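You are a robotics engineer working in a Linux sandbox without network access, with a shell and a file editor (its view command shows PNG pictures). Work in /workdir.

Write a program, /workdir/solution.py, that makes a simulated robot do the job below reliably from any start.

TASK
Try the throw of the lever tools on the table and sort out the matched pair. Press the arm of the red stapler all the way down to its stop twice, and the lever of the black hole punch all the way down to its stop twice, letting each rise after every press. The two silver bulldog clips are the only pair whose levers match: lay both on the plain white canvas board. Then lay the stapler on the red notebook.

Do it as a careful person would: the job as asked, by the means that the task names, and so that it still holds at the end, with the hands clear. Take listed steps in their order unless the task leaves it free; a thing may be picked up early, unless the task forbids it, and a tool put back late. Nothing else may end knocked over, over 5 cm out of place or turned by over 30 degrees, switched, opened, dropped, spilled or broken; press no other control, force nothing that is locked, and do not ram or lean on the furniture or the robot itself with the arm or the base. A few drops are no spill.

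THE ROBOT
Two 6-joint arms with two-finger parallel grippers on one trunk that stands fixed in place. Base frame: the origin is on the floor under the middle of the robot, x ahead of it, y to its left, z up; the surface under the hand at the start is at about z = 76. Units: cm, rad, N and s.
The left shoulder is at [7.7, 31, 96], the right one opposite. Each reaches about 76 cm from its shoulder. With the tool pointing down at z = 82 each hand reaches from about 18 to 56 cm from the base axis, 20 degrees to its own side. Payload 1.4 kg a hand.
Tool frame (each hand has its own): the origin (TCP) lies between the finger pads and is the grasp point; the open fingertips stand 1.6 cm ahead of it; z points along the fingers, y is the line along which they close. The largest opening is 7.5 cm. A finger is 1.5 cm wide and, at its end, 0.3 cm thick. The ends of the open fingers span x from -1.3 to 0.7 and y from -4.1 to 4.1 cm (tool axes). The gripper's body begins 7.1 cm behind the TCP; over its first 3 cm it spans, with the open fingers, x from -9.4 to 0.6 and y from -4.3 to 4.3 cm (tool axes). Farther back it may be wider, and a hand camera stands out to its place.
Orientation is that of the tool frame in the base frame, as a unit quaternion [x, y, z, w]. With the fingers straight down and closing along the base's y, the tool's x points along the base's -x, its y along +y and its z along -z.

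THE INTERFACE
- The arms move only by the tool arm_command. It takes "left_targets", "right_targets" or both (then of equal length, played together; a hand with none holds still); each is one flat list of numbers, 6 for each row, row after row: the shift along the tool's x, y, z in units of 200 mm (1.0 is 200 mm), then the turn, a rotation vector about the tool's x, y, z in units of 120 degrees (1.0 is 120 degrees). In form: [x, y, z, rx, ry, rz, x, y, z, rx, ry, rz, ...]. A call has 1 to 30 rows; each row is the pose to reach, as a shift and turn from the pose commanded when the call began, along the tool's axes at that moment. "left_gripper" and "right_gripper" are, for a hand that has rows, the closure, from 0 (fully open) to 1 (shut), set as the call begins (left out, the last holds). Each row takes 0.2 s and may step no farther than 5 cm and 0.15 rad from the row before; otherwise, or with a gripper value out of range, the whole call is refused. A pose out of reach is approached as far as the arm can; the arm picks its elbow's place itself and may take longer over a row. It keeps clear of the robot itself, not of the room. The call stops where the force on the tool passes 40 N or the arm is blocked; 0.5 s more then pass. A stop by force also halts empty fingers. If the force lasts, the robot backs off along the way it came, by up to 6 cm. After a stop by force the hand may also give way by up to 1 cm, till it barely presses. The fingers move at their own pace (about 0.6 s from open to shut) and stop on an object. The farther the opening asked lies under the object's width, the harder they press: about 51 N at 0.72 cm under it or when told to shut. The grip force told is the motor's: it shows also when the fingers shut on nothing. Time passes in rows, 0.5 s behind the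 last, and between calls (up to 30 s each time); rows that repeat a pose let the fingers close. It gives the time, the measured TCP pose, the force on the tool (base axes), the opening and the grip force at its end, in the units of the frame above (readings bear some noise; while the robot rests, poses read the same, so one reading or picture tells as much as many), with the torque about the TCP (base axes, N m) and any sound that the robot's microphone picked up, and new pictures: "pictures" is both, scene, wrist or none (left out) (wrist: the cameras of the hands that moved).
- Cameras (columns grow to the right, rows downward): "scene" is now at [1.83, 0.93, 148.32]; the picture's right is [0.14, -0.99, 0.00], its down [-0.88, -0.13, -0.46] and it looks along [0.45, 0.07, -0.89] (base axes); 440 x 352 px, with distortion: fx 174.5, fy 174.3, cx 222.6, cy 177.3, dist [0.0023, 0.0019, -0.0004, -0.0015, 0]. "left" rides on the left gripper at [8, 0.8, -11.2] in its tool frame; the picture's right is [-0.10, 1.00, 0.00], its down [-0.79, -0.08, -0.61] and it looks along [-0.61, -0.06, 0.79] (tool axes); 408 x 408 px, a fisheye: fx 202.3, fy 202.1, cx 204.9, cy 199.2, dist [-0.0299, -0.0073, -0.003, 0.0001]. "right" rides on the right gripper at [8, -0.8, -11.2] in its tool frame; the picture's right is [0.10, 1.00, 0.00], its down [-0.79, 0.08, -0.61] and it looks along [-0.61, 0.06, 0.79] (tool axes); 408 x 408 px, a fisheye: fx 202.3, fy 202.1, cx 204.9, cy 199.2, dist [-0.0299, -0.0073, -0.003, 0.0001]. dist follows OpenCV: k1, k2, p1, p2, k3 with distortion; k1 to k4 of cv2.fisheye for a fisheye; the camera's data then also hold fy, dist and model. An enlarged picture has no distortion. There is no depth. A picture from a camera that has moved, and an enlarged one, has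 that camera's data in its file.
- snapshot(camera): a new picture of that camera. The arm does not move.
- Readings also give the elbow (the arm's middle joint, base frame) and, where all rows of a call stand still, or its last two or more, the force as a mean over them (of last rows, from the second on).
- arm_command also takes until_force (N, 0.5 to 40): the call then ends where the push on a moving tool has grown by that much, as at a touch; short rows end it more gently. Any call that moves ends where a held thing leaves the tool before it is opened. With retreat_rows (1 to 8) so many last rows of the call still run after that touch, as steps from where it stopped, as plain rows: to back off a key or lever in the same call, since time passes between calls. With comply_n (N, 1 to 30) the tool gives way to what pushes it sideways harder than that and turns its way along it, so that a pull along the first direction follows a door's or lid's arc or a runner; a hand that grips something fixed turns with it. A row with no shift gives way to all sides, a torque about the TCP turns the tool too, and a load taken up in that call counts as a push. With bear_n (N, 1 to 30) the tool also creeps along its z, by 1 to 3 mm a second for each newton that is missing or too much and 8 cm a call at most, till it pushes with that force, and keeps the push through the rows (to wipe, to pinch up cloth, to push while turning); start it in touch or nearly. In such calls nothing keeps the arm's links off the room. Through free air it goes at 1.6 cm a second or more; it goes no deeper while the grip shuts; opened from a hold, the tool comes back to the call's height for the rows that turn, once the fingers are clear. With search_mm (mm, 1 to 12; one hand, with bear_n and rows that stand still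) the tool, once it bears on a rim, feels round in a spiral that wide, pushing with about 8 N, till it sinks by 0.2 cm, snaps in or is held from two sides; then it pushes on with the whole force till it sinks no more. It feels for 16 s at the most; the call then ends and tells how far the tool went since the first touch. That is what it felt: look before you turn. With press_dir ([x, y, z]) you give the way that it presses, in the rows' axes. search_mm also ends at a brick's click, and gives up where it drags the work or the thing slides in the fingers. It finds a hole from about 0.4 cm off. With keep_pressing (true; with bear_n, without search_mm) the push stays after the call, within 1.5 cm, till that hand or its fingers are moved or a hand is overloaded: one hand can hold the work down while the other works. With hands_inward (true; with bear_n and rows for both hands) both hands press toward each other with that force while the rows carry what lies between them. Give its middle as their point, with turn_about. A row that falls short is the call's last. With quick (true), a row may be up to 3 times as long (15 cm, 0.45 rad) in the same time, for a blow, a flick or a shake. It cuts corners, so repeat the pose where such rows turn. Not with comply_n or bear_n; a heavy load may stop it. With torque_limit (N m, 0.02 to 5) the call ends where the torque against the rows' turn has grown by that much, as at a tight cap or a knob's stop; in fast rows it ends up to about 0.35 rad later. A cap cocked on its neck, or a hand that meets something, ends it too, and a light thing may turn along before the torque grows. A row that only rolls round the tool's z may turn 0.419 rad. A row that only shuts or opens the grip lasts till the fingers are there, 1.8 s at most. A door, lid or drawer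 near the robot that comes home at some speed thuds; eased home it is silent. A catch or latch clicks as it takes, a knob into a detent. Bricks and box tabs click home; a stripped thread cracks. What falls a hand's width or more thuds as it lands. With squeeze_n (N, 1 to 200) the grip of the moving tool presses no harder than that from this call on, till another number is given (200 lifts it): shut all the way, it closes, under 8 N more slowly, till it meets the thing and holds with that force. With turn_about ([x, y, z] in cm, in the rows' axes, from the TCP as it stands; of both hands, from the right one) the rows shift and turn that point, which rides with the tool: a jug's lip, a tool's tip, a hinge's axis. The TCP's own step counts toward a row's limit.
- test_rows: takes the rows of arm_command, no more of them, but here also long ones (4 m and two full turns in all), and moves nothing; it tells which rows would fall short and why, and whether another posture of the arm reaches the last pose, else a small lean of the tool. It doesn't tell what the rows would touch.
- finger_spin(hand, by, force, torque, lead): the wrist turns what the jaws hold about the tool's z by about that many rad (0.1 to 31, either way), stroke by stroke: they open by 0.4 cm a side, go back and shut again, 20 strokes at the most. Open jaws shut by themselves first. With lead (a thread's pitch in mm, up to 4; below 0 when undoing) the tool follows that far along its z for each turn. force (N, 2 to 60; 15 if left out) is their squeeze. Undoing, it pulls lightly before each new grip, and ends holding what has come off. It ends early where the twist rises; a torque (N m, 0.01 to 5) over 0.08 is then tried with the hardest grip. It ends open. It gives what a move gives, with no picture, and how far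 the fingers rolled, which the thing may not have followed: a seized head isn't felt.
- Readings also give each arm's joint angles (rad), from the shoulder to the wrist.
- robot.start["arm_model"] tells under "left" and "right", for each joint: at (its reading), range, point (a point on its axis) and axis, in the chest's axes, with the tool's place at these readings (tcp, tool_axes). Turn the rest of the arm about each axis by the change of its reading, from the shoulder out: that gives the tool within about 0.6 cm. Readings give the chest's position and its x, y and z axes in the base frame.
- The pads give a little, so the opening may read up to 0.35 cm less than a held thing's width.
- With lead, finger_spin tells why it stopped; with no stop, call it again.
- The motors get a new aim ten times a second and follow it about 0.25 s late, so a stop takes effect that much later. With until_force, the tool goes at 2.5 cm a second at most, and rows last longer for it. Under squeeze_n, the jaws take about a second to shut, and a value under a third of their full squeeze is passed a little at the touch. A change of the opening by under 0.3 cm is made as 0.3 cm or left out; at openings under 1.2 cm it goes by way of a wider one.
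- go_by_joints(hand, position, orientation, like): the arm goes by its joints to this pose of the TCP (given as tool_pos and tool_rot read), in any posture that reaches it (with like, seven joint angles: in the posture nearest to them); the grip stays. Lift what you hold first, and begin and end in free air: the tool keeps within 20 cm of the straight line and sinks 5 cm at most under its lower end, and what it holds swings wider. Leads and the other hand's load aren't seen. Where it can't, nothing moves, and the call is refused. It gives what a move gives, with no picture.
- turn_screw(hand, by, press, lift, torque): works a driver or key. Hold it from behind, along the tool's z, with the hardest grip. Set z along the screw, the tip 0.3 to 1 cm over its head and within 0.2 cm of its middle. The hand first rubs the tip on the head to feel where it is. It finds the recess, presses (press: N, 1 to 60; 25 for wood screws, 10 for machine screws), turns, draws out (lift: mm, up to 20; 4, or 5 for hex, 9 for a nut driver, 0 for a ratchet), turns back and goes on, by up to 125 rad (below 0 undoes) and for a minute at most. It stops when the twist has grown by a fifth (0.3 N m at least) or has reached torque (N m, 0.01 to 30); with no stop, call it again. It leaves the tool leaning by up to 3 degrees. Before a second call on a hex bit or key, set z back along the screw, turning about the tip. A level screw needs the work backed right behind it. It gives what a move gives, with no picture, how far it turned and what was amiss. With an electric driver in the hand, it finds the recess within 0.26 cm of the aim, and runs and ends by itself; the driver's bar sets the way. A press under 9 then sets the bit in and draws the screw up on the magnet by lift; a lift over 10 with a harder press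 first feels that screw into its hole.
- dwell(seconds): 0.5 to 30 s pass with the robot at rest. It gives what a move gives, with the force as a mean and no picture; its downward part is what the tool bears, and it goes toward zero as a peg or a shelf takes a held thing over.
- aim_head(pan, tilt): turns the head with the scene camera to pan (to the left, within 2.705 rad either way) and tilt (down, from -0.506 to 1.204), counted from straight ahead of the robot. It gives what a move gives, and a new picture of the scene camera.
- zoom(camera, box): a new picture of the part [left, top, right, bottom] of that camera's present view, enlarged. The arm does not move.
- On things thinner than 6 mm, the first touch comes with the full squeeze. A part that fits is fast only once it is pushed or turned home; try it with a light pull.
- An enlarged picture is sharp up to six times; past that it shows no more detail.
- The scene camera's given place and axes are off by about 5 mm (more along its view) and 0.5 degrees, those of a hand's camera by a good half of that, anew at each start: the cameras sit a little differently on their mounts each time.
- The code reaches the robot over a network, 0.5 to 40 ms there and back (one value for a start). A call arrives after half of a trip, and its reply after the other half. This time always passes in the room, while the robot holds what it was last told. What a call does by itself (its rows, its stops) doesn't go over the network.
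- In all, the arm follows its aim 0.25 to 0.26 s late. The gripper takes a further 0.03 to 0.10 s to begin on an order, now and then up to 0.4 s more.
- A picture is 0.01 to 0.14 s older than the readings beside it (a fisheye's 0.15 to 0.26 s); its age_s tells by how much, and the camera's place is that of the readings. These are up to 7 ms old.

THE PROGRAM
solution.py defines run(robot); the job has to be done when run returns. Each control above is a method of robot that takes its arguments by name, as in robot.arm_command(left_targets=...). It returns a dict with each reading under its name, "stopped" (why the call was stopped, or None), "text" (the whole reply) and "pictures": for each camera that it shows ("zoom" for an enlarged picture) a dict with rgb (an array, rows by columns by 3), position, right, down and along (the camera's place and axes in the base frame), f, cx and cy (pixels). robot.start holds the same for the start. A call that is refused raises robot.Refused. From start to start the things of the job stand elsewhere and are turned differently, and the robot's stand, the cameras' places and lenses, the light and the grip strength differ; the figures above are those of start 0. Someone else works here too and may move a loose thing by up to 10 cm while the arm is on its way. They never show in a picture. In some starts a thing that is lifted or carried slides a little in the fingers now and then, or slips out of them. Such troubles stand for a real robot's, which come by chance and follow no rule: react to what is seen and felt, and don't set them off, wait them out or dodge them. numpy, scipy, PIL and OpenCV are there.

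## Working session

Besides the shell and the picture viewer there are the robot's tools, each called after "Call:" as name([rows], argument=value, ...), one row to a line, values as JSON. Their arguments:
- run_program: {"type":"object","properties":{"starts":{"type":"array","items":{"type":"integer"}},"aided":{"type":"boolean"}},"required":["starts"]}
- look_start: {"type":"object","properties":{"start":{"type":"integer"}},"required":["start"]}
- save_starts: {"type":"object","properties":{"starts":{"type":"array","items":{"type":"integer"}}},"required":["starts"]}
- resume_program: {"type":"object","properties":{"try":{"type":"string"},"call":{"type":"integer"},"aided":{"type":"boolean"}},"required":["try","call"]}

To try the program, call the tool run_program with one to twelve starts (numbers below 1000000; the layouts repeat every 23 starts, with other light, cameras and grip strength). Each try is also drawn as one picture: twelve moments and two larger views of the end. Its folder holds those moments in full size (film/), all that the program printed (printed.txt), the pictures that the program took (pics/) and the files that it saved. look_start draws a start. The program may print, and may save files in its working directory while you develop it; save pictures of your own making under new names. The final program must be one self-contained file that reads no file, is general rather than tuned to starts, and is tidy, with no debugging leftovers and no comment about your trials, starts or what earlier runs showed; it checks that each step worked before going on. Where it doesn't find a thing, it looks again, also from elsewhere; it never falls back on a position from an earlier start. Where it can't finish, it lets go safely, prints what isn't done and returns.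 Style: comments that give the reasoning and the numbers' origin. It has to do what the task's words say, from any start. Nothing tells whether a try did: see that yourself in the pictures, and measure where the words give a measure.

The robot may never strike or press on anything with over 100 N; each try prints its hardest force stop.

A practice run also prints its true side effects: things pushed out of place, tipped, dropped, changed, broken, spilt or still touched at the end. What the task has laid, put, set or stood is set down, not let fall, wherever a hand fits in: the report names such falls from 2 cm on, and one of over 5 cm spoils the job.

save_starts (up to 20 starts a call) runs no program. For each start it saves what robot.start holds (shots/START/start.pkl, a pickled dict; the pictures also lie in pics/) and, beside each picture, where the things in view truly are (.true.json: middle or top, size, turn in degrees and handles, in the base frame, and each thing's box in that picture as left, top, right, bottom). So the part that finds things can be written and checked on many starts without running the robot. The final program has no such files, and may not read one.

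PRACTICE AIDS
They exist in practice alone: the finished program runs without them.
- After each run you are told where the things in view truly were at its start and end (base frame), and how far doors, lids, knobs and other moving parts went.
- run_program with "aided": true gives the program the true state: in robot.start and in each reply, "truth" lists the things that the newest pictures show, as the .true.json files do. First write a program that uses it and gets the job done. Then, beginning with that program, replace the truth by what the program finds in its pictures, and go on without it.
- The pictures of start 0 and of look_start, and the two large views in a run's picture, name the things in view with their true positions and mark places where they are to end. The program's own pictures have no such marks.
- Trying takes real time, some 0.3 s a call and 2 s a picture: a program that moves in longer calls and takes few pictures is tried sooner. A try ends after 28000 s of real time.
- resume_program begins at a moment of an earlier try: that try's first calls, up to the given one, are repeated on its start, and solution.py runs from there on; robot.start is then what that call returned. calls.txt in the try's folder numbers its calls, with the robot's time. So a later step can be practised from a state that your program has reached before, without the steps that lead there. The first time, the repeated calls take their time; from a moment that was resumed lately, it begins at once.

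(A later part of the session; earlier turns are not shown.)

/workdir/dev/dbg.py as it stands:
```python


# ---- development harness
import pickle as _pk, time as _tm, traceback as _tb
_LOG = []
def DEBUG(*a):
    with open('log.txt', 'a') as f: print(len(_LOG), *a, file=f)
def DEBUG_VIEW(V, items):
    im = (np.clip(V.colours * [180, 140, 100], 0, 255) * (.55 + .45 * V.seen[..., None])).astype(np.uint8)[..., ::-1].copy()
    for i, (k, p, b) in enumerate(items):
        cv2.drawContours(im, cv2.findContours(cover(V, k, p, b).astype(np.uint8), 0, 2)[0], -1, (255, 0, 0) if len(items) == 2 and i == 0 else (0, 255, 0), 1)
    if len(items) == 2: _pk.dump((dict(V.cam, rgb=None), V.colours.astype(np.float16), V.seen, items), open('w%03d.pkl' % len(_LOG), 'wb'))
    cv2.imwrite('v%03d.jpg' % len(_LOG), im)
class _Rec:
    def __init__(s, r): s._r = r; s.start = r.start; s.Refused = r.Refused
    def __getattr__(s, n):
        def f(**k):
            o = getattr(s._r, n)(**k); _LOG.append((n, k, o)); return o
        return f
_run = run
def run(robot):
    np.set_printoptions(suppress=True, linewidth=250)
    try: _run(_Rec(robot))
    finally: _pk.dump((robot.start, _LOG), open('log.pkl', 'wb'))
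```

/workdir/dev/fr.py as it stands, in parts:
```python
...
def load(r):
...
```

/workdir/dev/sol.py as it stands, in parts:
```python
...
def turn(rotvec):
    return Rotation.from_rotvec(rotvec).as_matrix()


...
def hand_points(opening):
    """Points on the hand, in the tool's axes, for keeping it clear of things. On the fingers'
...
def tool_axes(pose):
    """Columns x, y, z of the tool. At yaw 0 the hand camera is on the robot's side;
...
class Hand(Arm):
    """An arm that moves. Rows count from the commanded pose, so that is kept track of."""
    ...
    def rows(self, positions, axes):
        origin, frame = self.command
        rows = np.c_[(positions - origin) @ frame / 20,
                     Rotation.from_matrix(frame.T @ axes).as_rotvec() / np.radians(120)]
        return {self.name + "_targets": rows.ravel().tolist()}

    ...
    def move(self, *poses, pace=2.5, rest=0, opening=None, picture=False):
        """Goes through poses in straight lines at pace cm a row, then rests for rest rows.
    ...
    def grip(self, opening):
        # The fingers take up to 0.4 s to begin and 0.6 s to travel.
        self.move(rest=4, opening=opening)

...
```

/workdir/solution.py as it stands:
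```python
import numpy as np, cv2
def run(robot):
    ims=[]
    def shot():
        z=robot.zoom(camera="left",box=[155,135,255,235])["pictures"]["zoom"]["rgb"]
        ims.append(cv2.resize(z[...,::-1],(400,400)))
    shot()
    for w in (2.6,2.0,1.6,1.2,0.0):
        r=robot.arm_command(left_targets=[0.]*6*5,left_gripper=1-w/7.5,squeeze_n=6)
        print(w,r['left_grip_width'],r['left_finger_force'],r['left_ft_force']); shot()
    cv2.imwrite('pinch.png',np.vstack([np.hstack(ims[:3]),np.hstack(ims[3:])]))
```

View /workdir/runs/016_start34/pinch.png

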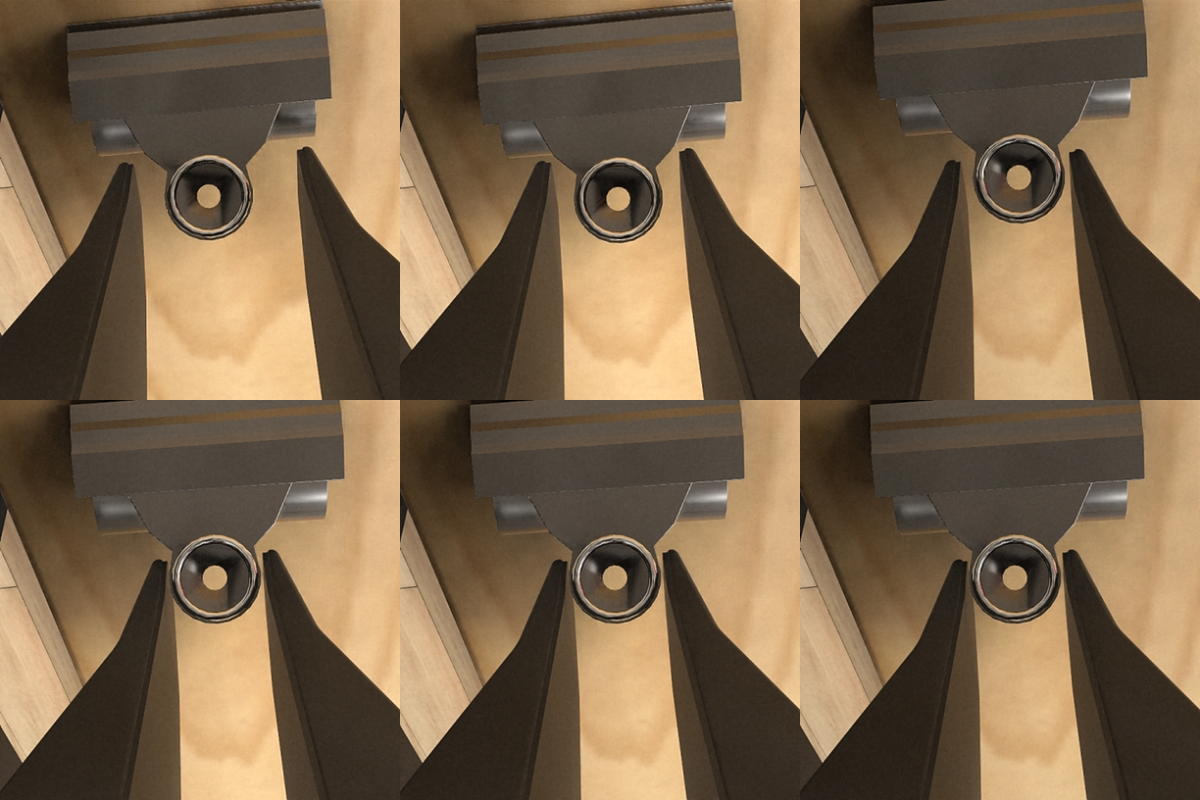

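```bash
cd /workdir; (cat dev/sol.py; cat <<'E'

def DEBUG(*a): pass
import re
def run(robot):
    for name,yaws in (("left",(-1.57,-1.1,-2.0)),("right",(1.57,))):
        h=Hand(name,robot)
        h.move(np.array([30,9.8+10*h.side,92,yaws[0],0]),rest=1)
        for op in (3.3,6.1,7.5):
            h.grip(op)
            for yaw in yaws:
              for tilt in (0,0.4) if yaw==yaws[0] else (0,):
                o=[]
                for lean in (0,0.1,0.2,0.3,0.4):
                    A=turn([0,lean,0])@tool_axes(np.array([0,0,0,yaw,tilt]))
                    xs=np.arange(25.5,18.2,-0.25)
                    P=np.c_[xs,0*xs+9.8,0*xs+78.3]
                    t=robot.test_rows(**h.rows(P,np.array([A]*len(xs))))["text"]
                    m=re.search(r"fall short: row (\d+)[^(]*\(row \d+: ([^;]*)",t)
                    pts=hand_points(op)@A.T+(0,0,78.3); mine=16-pts[pts[:,2]<85.5,0].min()
                    o.append((f"{xs[int(m[1])-1]+0.25:.2f}"+("" if "body" in m[2] else "!") if m else "<18.25")+f"/{mine:.1f}")
                print(name,op,yaw,tilt,*o)
        h.move(np.array([24,43*h.side,97,0.4*h.side,0]),rest=1)
E
) > solution.py; python3 - <<'E'
import pickle,numpy as np
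for r in ('015_start57','015_start34','014_start34'):
    st,lg=pickle.load(open(f'/workdir/runs/{r}/log.pkl','rb'))
    L={int(l.split()[0]):l for l in open(f'/workdir/runs/{r}/log.txt') if ' move ' in l}
    for i,(n,k,o) in enumerate(lg):
        if n=='arm_command' and "robot's body" in o['text']:
            h='left' if 'left_targets' in k else 'right'; print(r,i+1,h,o[h+'_tool_pos'],L[i+1].split('[')[1].split(']')[0],L[i+1].split('[')[2].split(']')[0],o[h+'_grip_width'])
E
```

```text
015_start57 76 left [20.83, 9.28, 81.17] 20.65  9.3  79.75 -1.61  0.   0.15 0.2  1.11 3.28
015_start57 89 left [20.66, 9.42, 81.39] 20.66  9.47 79.67 -1.61  0.2  -0.04  0.19  1.33 3.31
015_start57 128 left [20.83, 9.02, 81.04] 20.77  9.37 79.67 -1.57  0.2   0.03 -0.07  1.02 3.31
015_start57 143 left [20.79, 9.06, 80.89] 20.67  9.2  79.75 -1.57  0.   0.08 0.05 0.76 3.28
015_start57 144 left [20.78, 9.06, 80.89] 20.67  9.2  79.75 -1.57  0.   0.07 0.05 0.76 3.28
015_start57 145 left [20.78, 9.06, 80.89] 20.67  9.2  79.75 -1.57  0.   0.07 0.05 0.76 3.28
015_start57 146 left [20.78, 9.07, 80.88] 20.67  9.2  79.75 -1.57  0.   0.07 0.06 0.75 3.28
015_start34 73 left [20.93, 9.02, 80.39] 21.2  10.2  79.75 -1.57  0.   -0.02  0.04  0.39 3.29
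015_start34 106 right [20.36, 18.18, 81.58] 21.06 17.95 78.33 -0.82 -0.2  0.13 0.04 2.34 6.7
015_start34 119 left [20.54, 17.33, 78.97] 20.71 18.46 78.33 -0.82 -0.2  -0.07 -0.07  0.55 6.7
015_start34 120 left [20.54, 17.33, 78.97] 20.71 18.46 78.33 -0.82 -0.2  -0.07 -0.07  0.55 6.7
015_start34 121 left [20.53, 17.33, 78.97] 20.71 18.46 78.33 -0.82 -0.2  -0.08 -0.07  0.55 6.7
015_start34 122 left [20.53, 17.33, 78.97] 20.71 18.46 78.33 -0.82 -0.2  -0.08 -0.07  0.55 6.7
014_start34 68 left [21.11, 8.93, 80.55] 21.08 10.2  79.75 -1.61  0.   0.05 0.13 1.38 3.29
014_start34 81 right [20.21, 9.89, 82.0] 21.06  9.7  79.75  1.53  0.    0.08 -0.2   2.31 3.27
```

Call:
run_program(starts=[11], aided=true)

```text
start 11: the program ran to its end; ended at 30 s after 100 calls; force stops 0; side effects: none; picture: runs/017_start11/film.png
truly, at the start (base frame, cm): stapler arm middle [37.0, 20.4, 80.2], turned to -0.0 degrees (shut 0.0, open 9.0); hole punch lever middle [36.9, -18.0, 81.8], turned to -0.0 degrees (shut 0.0, open 16.0); bulldog clip middle [21.2, 9.8, 76.8], turned 89.0 degrees; white canvas board middle [39.5, -0.1, 76.2], turned 0.0 degrees; bulldog clip middle [24.0, -16.9, 76.8], turned -2.0 degrees; stapler middle [36.9, 20.3, 77.7], turned 39.0 degrees; spare journal middle [57.3, -6.5, 76.7], turned 19.0 degrees; clip lever middle [25.2, -16.9, 77.3], turned to -31.0 degrees (shut -31.0, open 30.0); hole punch middle [38.0, -18.0, 78.0], turned -90.0 degrees; clip lever middle [21.2, 11.0, 77.3], turned to -31.0 degrees (shut -31.0, open 30.0); ribbon offcut middle [52.3, 27.1, 76.2], its own corners [[50.5, 28.8, 76.2], [52.8, 24.9, 76.2], [54.1, 25.5, 76.2], [51.8, 29.3, 76.2]], 100% lying open; wide flat brush middle [54.7, -24.1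, 76.7], turned 0.0 degrees; large pink paint tube middle [63.2, 18.7, 77.4], turned -82.0 degrees; large peach paint tube middle [63.6, 24.0, 77.4], turned -90.0 degrees; tube cap middle [69.3, 15.8, 77.9], turned 100.0 degrees
truly, at the end (base frame, cm): stapler arm middle [37.0, 20.4, 80.2], turned to -0.0 degrees (shut 0.0, open 9.0); hole punch lever middle [36.9, -18.0, 81.8], turned to -0.0 degrees (shut 0.0, open 16.0); bulldog clip middle [21.2, 9.8, 76.8], turned 89.0 degrees; white canvas board middle [39.5, -0.1, 76.2], turned 0.0 degrees; bulldog clip middle [24.0, -16.9, 76.8], turned -2.0 degrees; stapler middle [36.9, 20.3, 77.7], turned 39.0 degrees; spare journal middle [57.3, -6.5, 76.7], turned 19.0 degrees; clip lever middle [25.2, -16.9, 77.3], turned to -31.0 degrees (shut -31.0, open 30.0); hole punch middle [38.0, -18.0, 78.0], turned -90.0 degrees; clip lever middle [21.2, 11.0, 77.3], turned to -31.0 degrees (shut -31.0, open 30.0); ribbon offcut middle [52.3, 27.1, 76.2], its own corners [[50.5, 28.8, 76.2], [52.8, 24.9, 76.2], [54.1, 25.5, 76.2], [51.8, 29.3, 76.2]], 100% lying open; wide flat brush middle [54.7, -24.1, 76.7], turned 0.0 degrees; large white paint tube middle [52.8, 66.6, 77.3], turned -91.0 degrees; white mixing dish middle [63.5, 47.0, 77.7], turned -90.0 degrees
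truly, parts that move: stapler arm turns from 0 (shut) to 9 (open) degrees: -0 at the start, -0 to -0 on the way, -0 at the end; hole punch lever turns from 0 (shut) to 16 (open) degrees: -0 at the start, -0 to -0 on the way, -0 at the end; clip lever turns from -31 (shut) to 30 (open) degrees: -31 at the start, -31 to -31 on the way, -31 at the end; clip lever turns from -31 (shut) to 30 (open) degrees: -31 at the start, -31 to -31 on the way, -31 at the end
left 3.3 -1.57 0 20.50/20.6 19.75/19.9 19.25/19.1 18.50/18.4 <18.25/18.4
left 3.3 -1.57 0.4 20.50/20.6 19.75/20.0 19.25/19.3 18.75/18.7 <18.25/18.5
left 3.3 -1.1 0 20.25/20.4 19.50/19.7 19.00/18.8 18.50/18.4 <18.25/18.5
left 3.3 -2.0 0 23.75/24.1 23.25/22.8 22.50/21.8 21.75/20.7 20.75/19.8
left 6.1 -1.57 0 21.75/22.0 21.25/21.3 20.50/20.5 20.00/19.7 19.50/19.7
left 6.1 -1.57 0.4 21.75/22.0 21.25/21.4 20.75/20.7 20.25/20.0 19.50/19.8
left 6.1 -1.1 0 21.50/21.7 21.00/21.0 20.25/20.0 19.50/19.6 19.50/19.7
left 6.1 -2.0 0 25.00/25.1 24.50/24.1 23.75/22.8 23.00/21.7 21.75/20.8
left 7.5 -1.57 0 22.50/22.7 22.00/22.0 21.25/21.1 20.50/20.3 20.25/20.4
left 7.5 -1.57 0.4 22.50/22.7 22.00/22.1 21.50/21.4 20.75/20.5 20.25/20.4
left 7.5 -1.1 0 22.00/22.3 21.50/21.6 21.00/20.6 20.25/20.2 20.00/20.2
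left 7.5 -2.0 0 25.75/25.7 25.00/24.7 24.50/23.5 23.50/22.3 22.00/21.4
right 3.3 1.57 0 20.50/20.6 19.75/19.9 19.25/19.1 18.75/18.4 <18.25/18.4
right 3.3 1.57 0.4 20.50/20.6 20.00/20.0 19.50/19.3 18.75/18.7 <18.25/18.5
right 6.1 1.57 0 21.75/22.0 21.25/21.3 20.75/20.5 20.00/19.7 19.75/19.7
right 6.1 1.57 0.4 21.75/22.0 21.50/21.4 20.75/20.7 20.25/20.0 19.75/19.8
right 7.5 1.57 0 22.50/22.7 22.00/22.0 21.50/21.1 20.75/20.3 20.25/20.4
right 7.5 1.57 0.4 22.50/22.7 22.00/22.1 21.50/21.4 20.75/20.5 20.50/20.4
```

```bash
cd /workdir; wc -l src/*.py dev/*.py; cat dev/build.sh; cat src/1_head.py
```

```text
   143 src/1_head.py
   250 src/2_cam.py
   170 src/3_find.py
   310 src/4_arm.py
   303 src/5_plan.py
   263 src/6_job.py
    83 dev/base.py
    17 dev/data.py
    24 dev/dbg.py
    12 dev/draw.py
     2 dev/ed.py
    29 dev/fr.py
    10 dev/m.py
    17 dev/mont.py
    44 dev/p.py
     9 dev/plot.py
    45 dev/pr.py
    22 dev/pr2.py
    11 dev/q.py
    13 dev/q2.py
    11 dev/q3.py
    19 dev/q4.py
    20 dev/rp.py
    21 dev/s.py
    36 dev/shapes.py
  1439 dev/sol.py
    34 dev/t.py
    44 dev/t2.py
    24 dev/t3.py
    16 dev/tab.py
    82 dev/vis.py
  3523 total
cd /workdir; cat src/[1-6]_*.py > dev/sol.py; cat dev/sol.py dev/dbg.py > solution.py
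"""Press the stapler and the hole punch twice each, lay both bulldog clips on the
canvas board, then lay the stapler on the notebook.

Before every step the arms go aside and the head camera makes a map of the table,
in which the things are found by their outlines. The arms' readings are off by up to
2 cm and 6 degrees, so each picture of a hand camera is matched with that map: this
tells where the hand truly is, and whether the thing still lies where it was seen.

Units are cm, rad and N, in the base frame as the head camera sees it.
A thing's pose is (x, y, yaw); a hand's pose is (x, y, z, yaw, tilt).
"""
from contextlib import suppress
from functools import lru_cache

import cv2
import numpy as np
from scipy import ndimage
from scipy.optimize import least_squares
from scipy.spatial.transform import Rotation

TABLE = 76.0
UP = np.array([0.0, 0.0, 1.0])


class Setback(Exception):
    """A step has not worked; it is begun anew after a fresh look."""


def wrap(angle):
    return (angle + np.pi) % (2 * np.pi) - np.pi


def ramp(value, low, high):
    return np.clip((value - low) / (high - low), 0, 1)


def dot(a, b):
    return (a * b).sum(-1)


def turn(rotvec):
    return Rotation.from_rotvec(rotvec).as_matrix()


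def spin(points, yaw):
    """Points (..., 2 or 3) turned about the vertical."""
    c, s = np.cos(yaw), np.sin(yaw)
    x, y = points[..., 0], points[..., 1]
    parts = [c * x - s * y, s * x + c * y, *np.moveaxis(points[..., 2:], -1, 0)]
    return np.stack(np.broadcast_arrays(*parts), -1)


def placed(points, pose):
    """A thing's own points in the base frame, the thing standing on the table."""
    return spin(np.asarray(points, float), pose[2]) + (pose[0], pose[1], TABLE)


# ---------------------------------------------------------------- shapes

def slab(profile, half_width):
    """Corners of an (x, z) profile drawn out to both sides in y."""
    return np.array([(x, s * half_width, z) for x, z in profile for s in (-1, 1)], float)


def block(x0, x1, half_width, height):
    return slab([(x0, 0), (x1, 0), (x1, height), (x0, height)], half_width)


def rounded(half_length, half_width, height):
    return np.r_[block(0.5 - half_length, half_length - 0.5, half_width, height),
                 block(-half_length, half_length, half_width - 0.5, height)]


CIRCLE = np.linspace(0, 2 * np.pi, 12, endpoint=False)


def clip_handle(x, z, slope, radius=0.85):
    along = radius * np.cos(CIRCLE)
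    return np.c_[x - along * np.cos(slope), radius * np.sin(CIRCLE), z + along * np.sin(slope)]


# Each thing as convex parts with a colour, measured from close pictures of it.
SHAPES = {
    # Hinge at +x; the red arm rises toward the nose.
    "stapler": [
        ("dark", rounded(7.4, 1.85, 0.7)),
        ("dark", block(4.0, 6.5, 1.4, 3.0)),
        ("scarlet", np.r_[slab([(7.0, 3.2), (0, 4.8), (-4, 5.0), (-6.9, 5.1)], 1.75),
                          slab([(6.75, 4.1), (0, 5.55), (-6.6, 5.7)], 1.35)])],
    # Hinge at +x; the lever rises toward -x.
    "hole punch": [
        ("dark", rounded(5.25, 5.75, 1.5)),
        ("dark", block(0, 4.2, 5.1, 3.9)),
        ("dark", np.r_[slab([(3.8, 3.85)], 4.8),
                       slab([(-0.2, 6.2), (-4.8, 7.45), (-4.8, 6.7)], 5.25)])],
    # Jaws with their lip at +x, the barrel, one handle lying and one standing up.
    "clip": [
        ("metal", slab([(2.2, 0), (0.4, 0), (1.0, 1.7)], 2.55)),
        ("metal", slab(np.c_[0.3 + 0.68 * np.cos(CIRCLE), 0.9 + 0.68 * np.sin(CIRCLE)], 2.35)),
        ("metal", clip_handle(-1.35, 0.2, 0)),
        ("metal", np.r_[slab([(0.4, 0.1)], 1.7), slab([(-1.35, 0.1)], 0.3)]),
        ("metal", clip_handle(-0.15, 2.85, 0.9)),
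        ("metal", np.r_[slab([(1.0, 1.7)], 1.7), slab([(-0.15, 2.85)], 0.3)])],
    "board": [("white", slab([(-5, 0.3), (5, 0.3)], 7.5))],
    "notebook": [("red", slab([(-7.6, 1.4), (7.6, 1.4)], 10.5))],
}
# Half sizes and height of what things are laid on, and the outlines of those things.
TARGETS = {"board": ((5.0, 7.5), 0.3), "notebook": ((7.5, 10.4), 1.4)}
FOOTPRINTS = {"clip": np.r_[slab([(2.2, 0), (-0.4, 0)], 2.55), slab([(-2.2, 0)], 0.6)][:, :2],
              "stapler": slab([(-7.4, 0), (7.4, 0)], 1.8)[:, :2]}

# Sections of a finger in the tool's axes: z, x from, x to, thickness. The first is as
# specified; the others are measured from pictures of the hand.
FINGER = np.array([(1.6, -1.3, 0.7, 0.3), (-2.5, -3.0, 0.8, 1.2), (-6.5, -8.8, 0.8, 2.9)])
HAND_BODY = np.array([(x, y, -7.1) for x in np.linspace(-9.4, 0.6, 9) for y in np.linspace(-4.6, 4.6, 5)]
                     + [(x, y, -10.1) for x in (-9.4, 0.6) for y in (-4.6, 0, 4.6)])
# The camera is a 2.2 cm cube on a stalk; this box covers it on either hand.
HAND_CAMERA = np.array([(x, y, z) for x in (7.4, 10.4) for y in (-2, 0, 2) for z in (-10.8, -13.8)]
                       + [(x, 0, -11) for x in (2.5, 5)])
# The two edges that an open finger shows to the hand camera, measured in its pictures: the
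# one toward the other finger, and the outer one.
FINGER_EDGES = (np.array([(-1.3, 3.88, 1.3), (-1.96, 3.77, -0.3), (-3.0, 3.66, -2.8)]),
                np.array([(0.72, 4.11, 0.5), (0.74, 4.21, -0.3), (0.76, 4.39, -1.3),
                          (0.8, 4.89, -2.8), (0.8, 5.49, -4.3)]))


def finger_points(opening, side, depths, shares=(0, 1)):
    """Points on both faces of a finger; share 0 is its slanted back, 1 its edge by the camera."""
    sections = [[np.interp(-z, -FINGER[:, 0], FINGER[:, i]) for i in (1, 2, 3)] for z in depths]
    return np.array([(x0 + share * (x1 - x0), side * (opening / 2 + y), z)
                     for z, (x0, x1, thick) in zip(depths, sections) for share in shares for y in (0, thick)])


@lru_cache
def hand_points(opening):
    """Points on the hand, in the tool's axes, for keeping it clear of things. On the fingers'
    backs they are 0.6 cm apart, so that the edge of a lever can't pass between them."""
    back = np.r_[np.linspace(1.6, -2.5, 7), np.linspace(-2.85, -6.5, 12)]
    fingers = [finger_points(opening, side, depths, shares) for side in (-1, 1)
               for depths, shares in ((back, (0,)), (np.linspace(1.6, -6.5, 7), (0.5, 1)))]
    return np.concatenate([*fingers, HAND_BODY, HAND_CAMERA])
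```

```bash
cd /workdir; cat src/4_arm.py
```

```text
# ---------------------------------------------------------------- the arms

# Lengths and joint ranges from robot.start["arm_model"]. The joints are counted as: swing,
# upper arm from the vertical, elbow from straight, wrist pitch, wrist yaw, roll.
UPPER_ARM, FOREARM, WRIST_LINK = 26.4, 25.22, 7.38
TCP_FROM_WRIST = np.array([4.43, 0, 16.64])
JOINT_LOW = np.array([-2.0, -1.53, 0.15, -1.53, -1.53, -2.05])
JOINT_HIGH = np.array([2.0, 2.05, 2.81, 1.53, 1.53, 2.05])

# The robot keeps the hand off the plate that its arms stand on, and off their feet.
# Sizes as test_rows tells them.
PLATE_FRONT, PLATE_TOP, FOOT_RADIUS = 16.0, 85.5, 6.0

# Friction leaves a joint this far behind its command: half the gap between the readings
# after a move one way and after one the other way.
JOINT_LAG = np.array([0.003, 0.010, 0.006, 0.004, 0.005, 0.004])

# Expected sizes of what puts the readings off: the six joints' zeros, then a shift and a
# turn at the tool, then the same at the table (from the head camera's mount).
ERROR_SIZES = np.repeat([0.02, 0.04, 0.3, 0.02, 0.8, 0.01], 3)
# Scatter of one measured hand pose: shift, turn.
SIGHTING_NOISE = np.repeat([0.15, 0.005], 3)


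def tool_axes(pose):
    """Columns x, y, z of the tool. At yaw 0 the hand camera is on the robot's side;
    tilt swings the fingers forward, away from the camera."""
    yaw, tilt = pose[..., 3], pose[..., 4]
    c, s, zero = np.cos(tilt), np.sin(tilt), np.zeros_like(tilt)
    columns = ([-c, zero, -s], [zero, zero + 1, zero], [s, zero, -c])
    return np.stack([spin(np.stack(column, -1), yaw) for column in columns], -1)


def carried(points, pose):
    """Points given in the tool's axes, in the base frame: (..., points, 3)."""
    return points @ np.swapaxes(tool_axes(pose), -1, -2) + pose[..., None, :3]


def raised(pose, height, back=0.0):
    """The hand's pose higher up, drawn back along the fingers by the share back."""
    pose = np.array(pose, float)
    behind = -back * height * np.tan(pose[..., 4])
    pose[..., :3] += np.stack([behind * np.cos(pose[..., 3]), behind * np.sin(pose[..., 3]),
                               height + 0 * behind], -1)
    return pose


class Arm:
    """An arm's geometry, and what has been learned about the error of its readings."""

    def __init__(self, name, start):
        self.name = name
        self.side = 1 if name == "left" else -1
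        model, chest = start["arm_model"][name], np.array(start["chest position"])
        self.root = chest + (*model["point"][0][:2], model["point"][1][2])
        self.sightings = []
        self.errors = np.zeros(len(ERROR_SIZES))

    def solve(self, position, axes):
        """Joint angles for a tool pose, with a point on each joint's axis and that axis.
        Out of reach, the elbow's angle is negative by 0.1 for each cm that is missing."""
        wrist = position - axes @ TCP_FROM_WRIST
        swing = np.arctan2(wrist[..., 1] - self.root[1], wrist[..., 0] - self.root[0])
        out, across = spin(np.array([1.0, 0, 0]), swing), spin(np.array([0, 1.0, 0]), swing)

        def lean(angle):
            return np.sin(angle)[..., None] * out + np.cos(angle)[..., None] * UP

        along = axes[..., 2]
        pitch = np.arctan2(dot(along, out), along[..., 2]) % (2 * np.pi)
        shoulder, knuckle = self.root + 2 * out, wrist - WRIST_LINK * lean(pitch)
        span = np.linalg.norm(knuckle - shoulder, axis=-1)
        bend = np.arccos(np.clip((span ** 2 - UPPER_ARM ** 2 - FOREARM ** 2) / (2 * UPPER_ARM * FOREARM), -1, 1))
        upper = np.arctan2(dot(knuckle - shoulder, out), (knuckle - shoulder)[..., 2]) - np.arctan2(
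            FOREARM * np.sin(bend), UPPER_ARM + FOREARM * np.cos(bend))
        pivot = lean(pitch + np.pi / 2)
        angles = np.stack([swing, upper, bend - 0.1 * np.maximum(span - UPPER_ARM - FOREARM, 0),
                           pitch - upper - bend - 0.24, np.arcsin(np.clip(dot(along, across), -1, 1)),
                           np.arctan2(dot(axes[..., 1], pivot), dot(axes[..., 0], pivot))], -1)
        points = [self.root, shoulder, shoulder + UPPER_ARM * lean(upper), knuckle, wrist, wrist]
        return angles, points, [UP, across, across, across, pivot, along]

    def error_effects(self, position, axes):
        """The tool's shift and turn for one unit of each error: (..., 6, errors)."""
        _, points, directions = self.solve(position, axes)
        own, fixed = list(np.moveaxis(axes, -1, 0)), list(np.eye(3))
        effects = [(np.cross(d, position - p), d) for p, d in zip(points, directions)]
        effects += [(d, 0 * d) for d in own] + [(0 * d, d) for d in own]
        effects += [(d, 0 * d) for d in fixed] + [(np.cross(d, position - (45, 0, TABLE)), d) for d in fixed]
        return np.stack([np.concatenate([part + 0 * position for part in pair], -1) for pair in effects], -1)

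    def error_at(self, position, axes):
        return self.error_effects(position, axes) @ self.errors

    def learn(self, position, axes, error):
        """Takes in one measured error at a true pose. The newest one counts most, since the
        hand is about to work right there."""
        self.sightings.append((self.error_effects(position, axes), error))
        weights = [1 / SIGHTING_NOISE] * (len(self.sightings) - 1) + [4 / SIGHTING_NOISE]
        a = np.concatenate([w[:, None] * e * ERROR_SIZES for w, (e, _) in zip(weights, self.sightings)])
        b = np.concatenate([w * e for w, (_, e) in zip(weights, self.sightings)])
        self.errors = ERROR_SIZES * np.linalg.solve(a.T @ a + np.eye(len(ERROR_SIZES)), a.T @ b)

    def as_read(self, pose):
        """The readings at which the hand truly has this pose."""
        position, axes = pose[..., :3], tool_axes(pose)
        error = self.error_at(position, axes)
        return position - error[..., :3], turn(-error[..., 3:].reshape(-1, 3)).reshape(axes.shape) @ axes

    def as_true(self, position, axes):
        true = position, axes
        for _ in range(3):
            error = self.error_at(*true)
            true = position + error[:3], turn(error[3:]) @ axes
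        return true

    def margin(self, pose, hand):
        """How far the nearest joint is from its end at these poses; negative if out of reach.
        A cm between the points of the hand and the robot's body counts as 0.2 rad."""
        position, axes = self.as_read(pose)
        angles = self.solve(position, axes)[0]
        x, y, z = np.moveaxis(hand @ np.swapaxes(axes, -1, -2) + position[..., None, :], -1, 0)
        gap = np.minimum(np.hypot(np.maximum(x - PLATE_FRONT, 0), np.maximum(z - PLATE_TOP, 0)),
                         np.hypot(x - self.root[0], np.abs(y) - abs(self.root[1])) - FOOT_RADIUS)
        return np.minimum(np.minimum(angles - JOINT_LOW, JOINT_HIGH - angles).min(-1), 0.2 * gap.min(-1))

    def unwound(self, pose):
        """The same poses, their yaw within half a turn of the way the arm points. Between two
        such poses the wrist rolls the way that stays within its range."""
        pose = np.array(pose, float)
        swing = np.arctan2(pose[..., 1] - self.root[1], pose[..., 0] - self.root[0])
        pose[..., 3] = swing + wrap(pose[..., 3] - swing)
        return pose


class Hand(Arm):
    """An arm that moves. Rows count from the commanded pose, so that is kept track of."""

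    def __init__(self, name, robot):
        super().__init__(name, robot.start)
        self.robot, self.reply = robot, robot.start
        # The way each joint last moved, from -1 to 1.
        self.heading = np.zeros(6)
        self.resync()
        # Pictures of the open fingers, and the error of the camera's place that they show.
        self.shots = [(robot.start["pictures"][name], *self.reading())] * int(self.opening() > 7.4)
        self.mount = np.zeros(3)

    def reading(self):
        return (np.array(self.reply[self.name + "_tool_pos"]),
                Rotation.from_quat(self.reply[self.name + "_tool_rot"]).as_matrix())

    def position(self):
        return self.as_true(*self.reading())[0]

    def opening(self):
        return self.reply[self.name + "_grip_width"]

    def push(self):
        """The upward force on the tool."""
        return self.reply.get(self.name + "_mean force", self.reply[self.name + "_ft_force"])[2]

    def led(self, position, axes, heading):
        """The command that brings the hand to rest at a pose in spite of friction."""
        lead = dot(self.error_effects(position, axes)[..., :6], (JOINT_LAG * heading)[..., None, :])
        return position + lead[..., :3], turn(lead[..., 3:]) @ axes

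    def resync(self):
        """Reckons the commanded pose anew from where the free hand rests. The next moves
        then make up for whatever else holds the hand off its command, such as a load."""
        self.angles = self.solve(*self.reading())[0]
        self.command = self.led(*self.reading(), self.heading)
        position, axes = self.as_true(*self.reading())
        self.aim = self.unwound(np.r_[position, np.arctan2(-axes[0, 1], axes[1, 1]),
                                      np.arctan2(-axes[2, 0], -axes[2, 2])])

    def rows(self, positions, axes):
        origin, frame = self.command
        rows = np.c_[(positions - origin) @ frame / 20,
                     Rotation.from_matrix(frame.T @ axes).as_rotvec() / np.radians(120)]
        return {self.name + "_targets": rows.ravel().tolist()}

    def reaches(self, opening, *poses):
        """Asks the robot whether the hand can go through up to ten poses. Its answer holds
        for the fingers as they are, so they are set first."""
        if abs(self.opening() - opening) > 0.3:
            self.grip(opening)
        path = np.concatenate([np.linspace(a, b, 4)[1:] for a, b in zip((self.aim, *poses), poses)])
        text = self.robot.test_rows(**self.rows(*self.as_read(path)))["text"]
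        DEBUG("test_rows", text[:200])
        return "fall short" not in text

    def move(self, *poses, pace=2.5, rest=0, opening=None, picture=False):
        """Goes through poses in straight lines at pace cm a row, then rests for rest rows.
        At the most, a row and the lead stay within the 5 cm and 0.15 rad that are allowed."""
        path = [self.aim]
        for pose in poses:
            change = pose - path[-1]
            rows = max(np.linalg.norm(change[:3]) / pace, np.hypot(*change[3:]) / min(0.09, 0.05 * pace))
            path += list(np.linspace(path[-1], pose, int(rows) + 2)[1:])
        path = np.array(path[1:] + path[-1:] * rest)
        for first in range(0, len(path), 30):
            part = path[first:first + 30]
            wanted, headings = self.as_read(part), []
            for angles in self.solve(*wanted)[0]:
                self.heading = np.clip(self.heading + (angles - self.angles) / 0.003, -1, 1)
                self.angles = angles
                headings.append(self.heading)
            positions, axes = self.led(*wanted, np.array(headings))
            order = self.rows(positions, axes)
            if opening is not None:
                order[self.name + "_gripper"] = float(np.clip(1 - opening / 7.5, 0, 1))
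            if picture and first + 30 >= len(path):
                order["pictures"] = "wrist"
            try:
                self.reply = self.robot.arm_command(**order)
            except self.robot.Refused as reason:
                self.resync()
                raise Setback(f"the {self.name} arm refused a move: {reason}") from None
            DEBUG("move", self.name, self.reply["clock"], part[-1].round(2), "err", (self.position() - part[-1, :3]).round(2), "F", self.reply[self.name + "_ft_force"], "w", self.opening(), self.reply["stopped"], self.reply.get("heard", ""), [l for l in self.reply["text"].split("\n") if "reach" in l or "short" in l])
            if self.reply["stopped"] or (poses and "short by" in self.reply["text"]):
                self.heading = np.zeros(6)
                self.resync()
                # To end a few mm short at the limit of reach does no harm.
                if not self.reply["stopped"] and np.linalg.norm((self.aim - path[-1]) * (1, 1, 1, 10, 10)) < 0.8:
                    return
                raise Setback(f"the {self.name} arm stopped: {self.reply['stopped'] or 'out of reach'}")
            self.aim, self.command = part[-1], (positions[-1], axes[-1])

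    def settle(self, pose, tolerance=0.2):
        """Takes out what is left between the hand and the pose. Friction and load account for
        3 cm and 6 N upward at the most; beyond that the hand is caught on something."""
        for _ in range(3):
            miss = np.linalg.norm(self.position() - pose[:3])
            if miss < tolerance:
                return
            if miss > 4 or self.push() > 8:
                raise Setback(f"the {self.name} hand is held up by something")
            self.resync()
            self.move(pose, rest=1)

    def grip(self, opening):
        # The fingers take up to 0.4 s to begin and 0.6 s to travel.
        self.move(rest=4, opening=opening)

    def hides(self, cam, shape):
        """The pixels of the hand camera's picture that show the hand itself."""
        position, axes = self.reading()
        mask = np.zeros(shape, np.uint8)
        for side in (-1, 1):
            for depths in (FINGER[:2, 0], FINGER[1:, 0]):
                paint(mask, project(cam, finger_points(self.opening(), side, depths) @ axes.T + position), 1)
        # Below the fingers' roots the picture shows little but the gripper and the room.
        mask[int(project(cam, position + axes @ (0.8, 0, -6.0))[1]):] = 1
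        return grow(mask, 8)

    def look(self, table, held=None):
        """Learns the hand's true pose from the picture of the last move, and returns that
        picture as a View. held: the parts of a thing in the fingers, in the tool's axes."""
        cam, (position, axes) = self.reply["pictures"][self.name], self.reading()
        if not self.sightings and self.opening() > 7.4:
            self.shots.append((cam, position, axes))
            self.mount = mount_error(self.shots)
            DEBUG("mount", self.mount.round(2))
        cam = {**cam, "position": cam["position"] + axes @ self.mount}
        rgb = cam["rgb"].astype(np.float32)
        hidden = self.hides(cam, rgb.shape[:2]).astype(np.uint8)
        for corners in held or ():
            thing = np.zeros_like(hidden)
            paint(thing, project(cam, corners @ axes.T + position), 1)
            hidden |= grow(thing, 12)
        pixels = pixel_grid(hidden.shape)
        # The fisheye's circle is dark beyond 1.05 focal lengths from its middle.
        seen = (hidden == 0) & (np.linalg.norm(pixels - (cam["cx"], cam["cy"]), axis=2) < 1.02 * cam["f"])

        def corrected():
            true_position, true_axes = self.as_true(position, axes)
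            twist = true_axes @ axes.T
            shift = true_position + twist @ (cam["position"] - position) - cam["position"]
            return shifted(cam, np.r_[shift, Rotation.from_matrix(twist).as_rotvec()])

        guess, (true_position, true_axes) = corrected(), self.as_true(position, axes)
        change = register(guess, seen, table)
        DEBUG("register", self.name, None if change is None else np.r_[change[:3], np.degrees(change[3:])].round(2))
        # Once the errors are roughly known, a large change can only be a false match.
        if change is not None and (len(self.sightings) < 2 or (
                np.linalg.norm(change[:3]) < 1.5 and np.linalg.norm(change[3:]) < 0.06)):
            twist = turn(change[3:])
            true_position = guess["position"] + change[:3] + twist @ (true_position - guess["position"])
            true_axes = twist @ true_axes
            self.learn(true_position, true_axes, np.r_[
                true_position - position, Rotation.from_matrix(true_axes @ axes.T).as_rotvec()])
        self.resync()
        cam = corrected()
        # The colours are matched to the map's on the table close to the hand.
        points = on_table(cam, pixels)
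        mapped = sample(table.cam, table.colours, points)
        on_top = sample(table.cam, table.seen, points) > 0.99
        usable = seen & on_top & (mapped.min(2) > 0.6) & (np.linalg.norm(points - position, axis=2) < 30)
        if usable.sum() < 500:
            raise Setback(f"the {self.name} hand's camera doesn't see the table")
        colours = rgb * np.median(mapped[usable] / (rgb[usable] + 1), 0)
        # Off the table, what is dark may be the floor as well as a thing.
        seen &= on_top | (colours[..., 0] > 0.75)
        # Outlines are drawn with straight edges, so the fisheye's bending is taken out.
        straight = {**cam, "model": None, "f": 170, "fy": 170, "cx": 280, "cy": 280}
        points = cam["position"] + rays(straight, pixel_grid((561, 561)))
        return View(straight, sample(cam, colours, points), sample(cam, seen, points) > 0.99)
```

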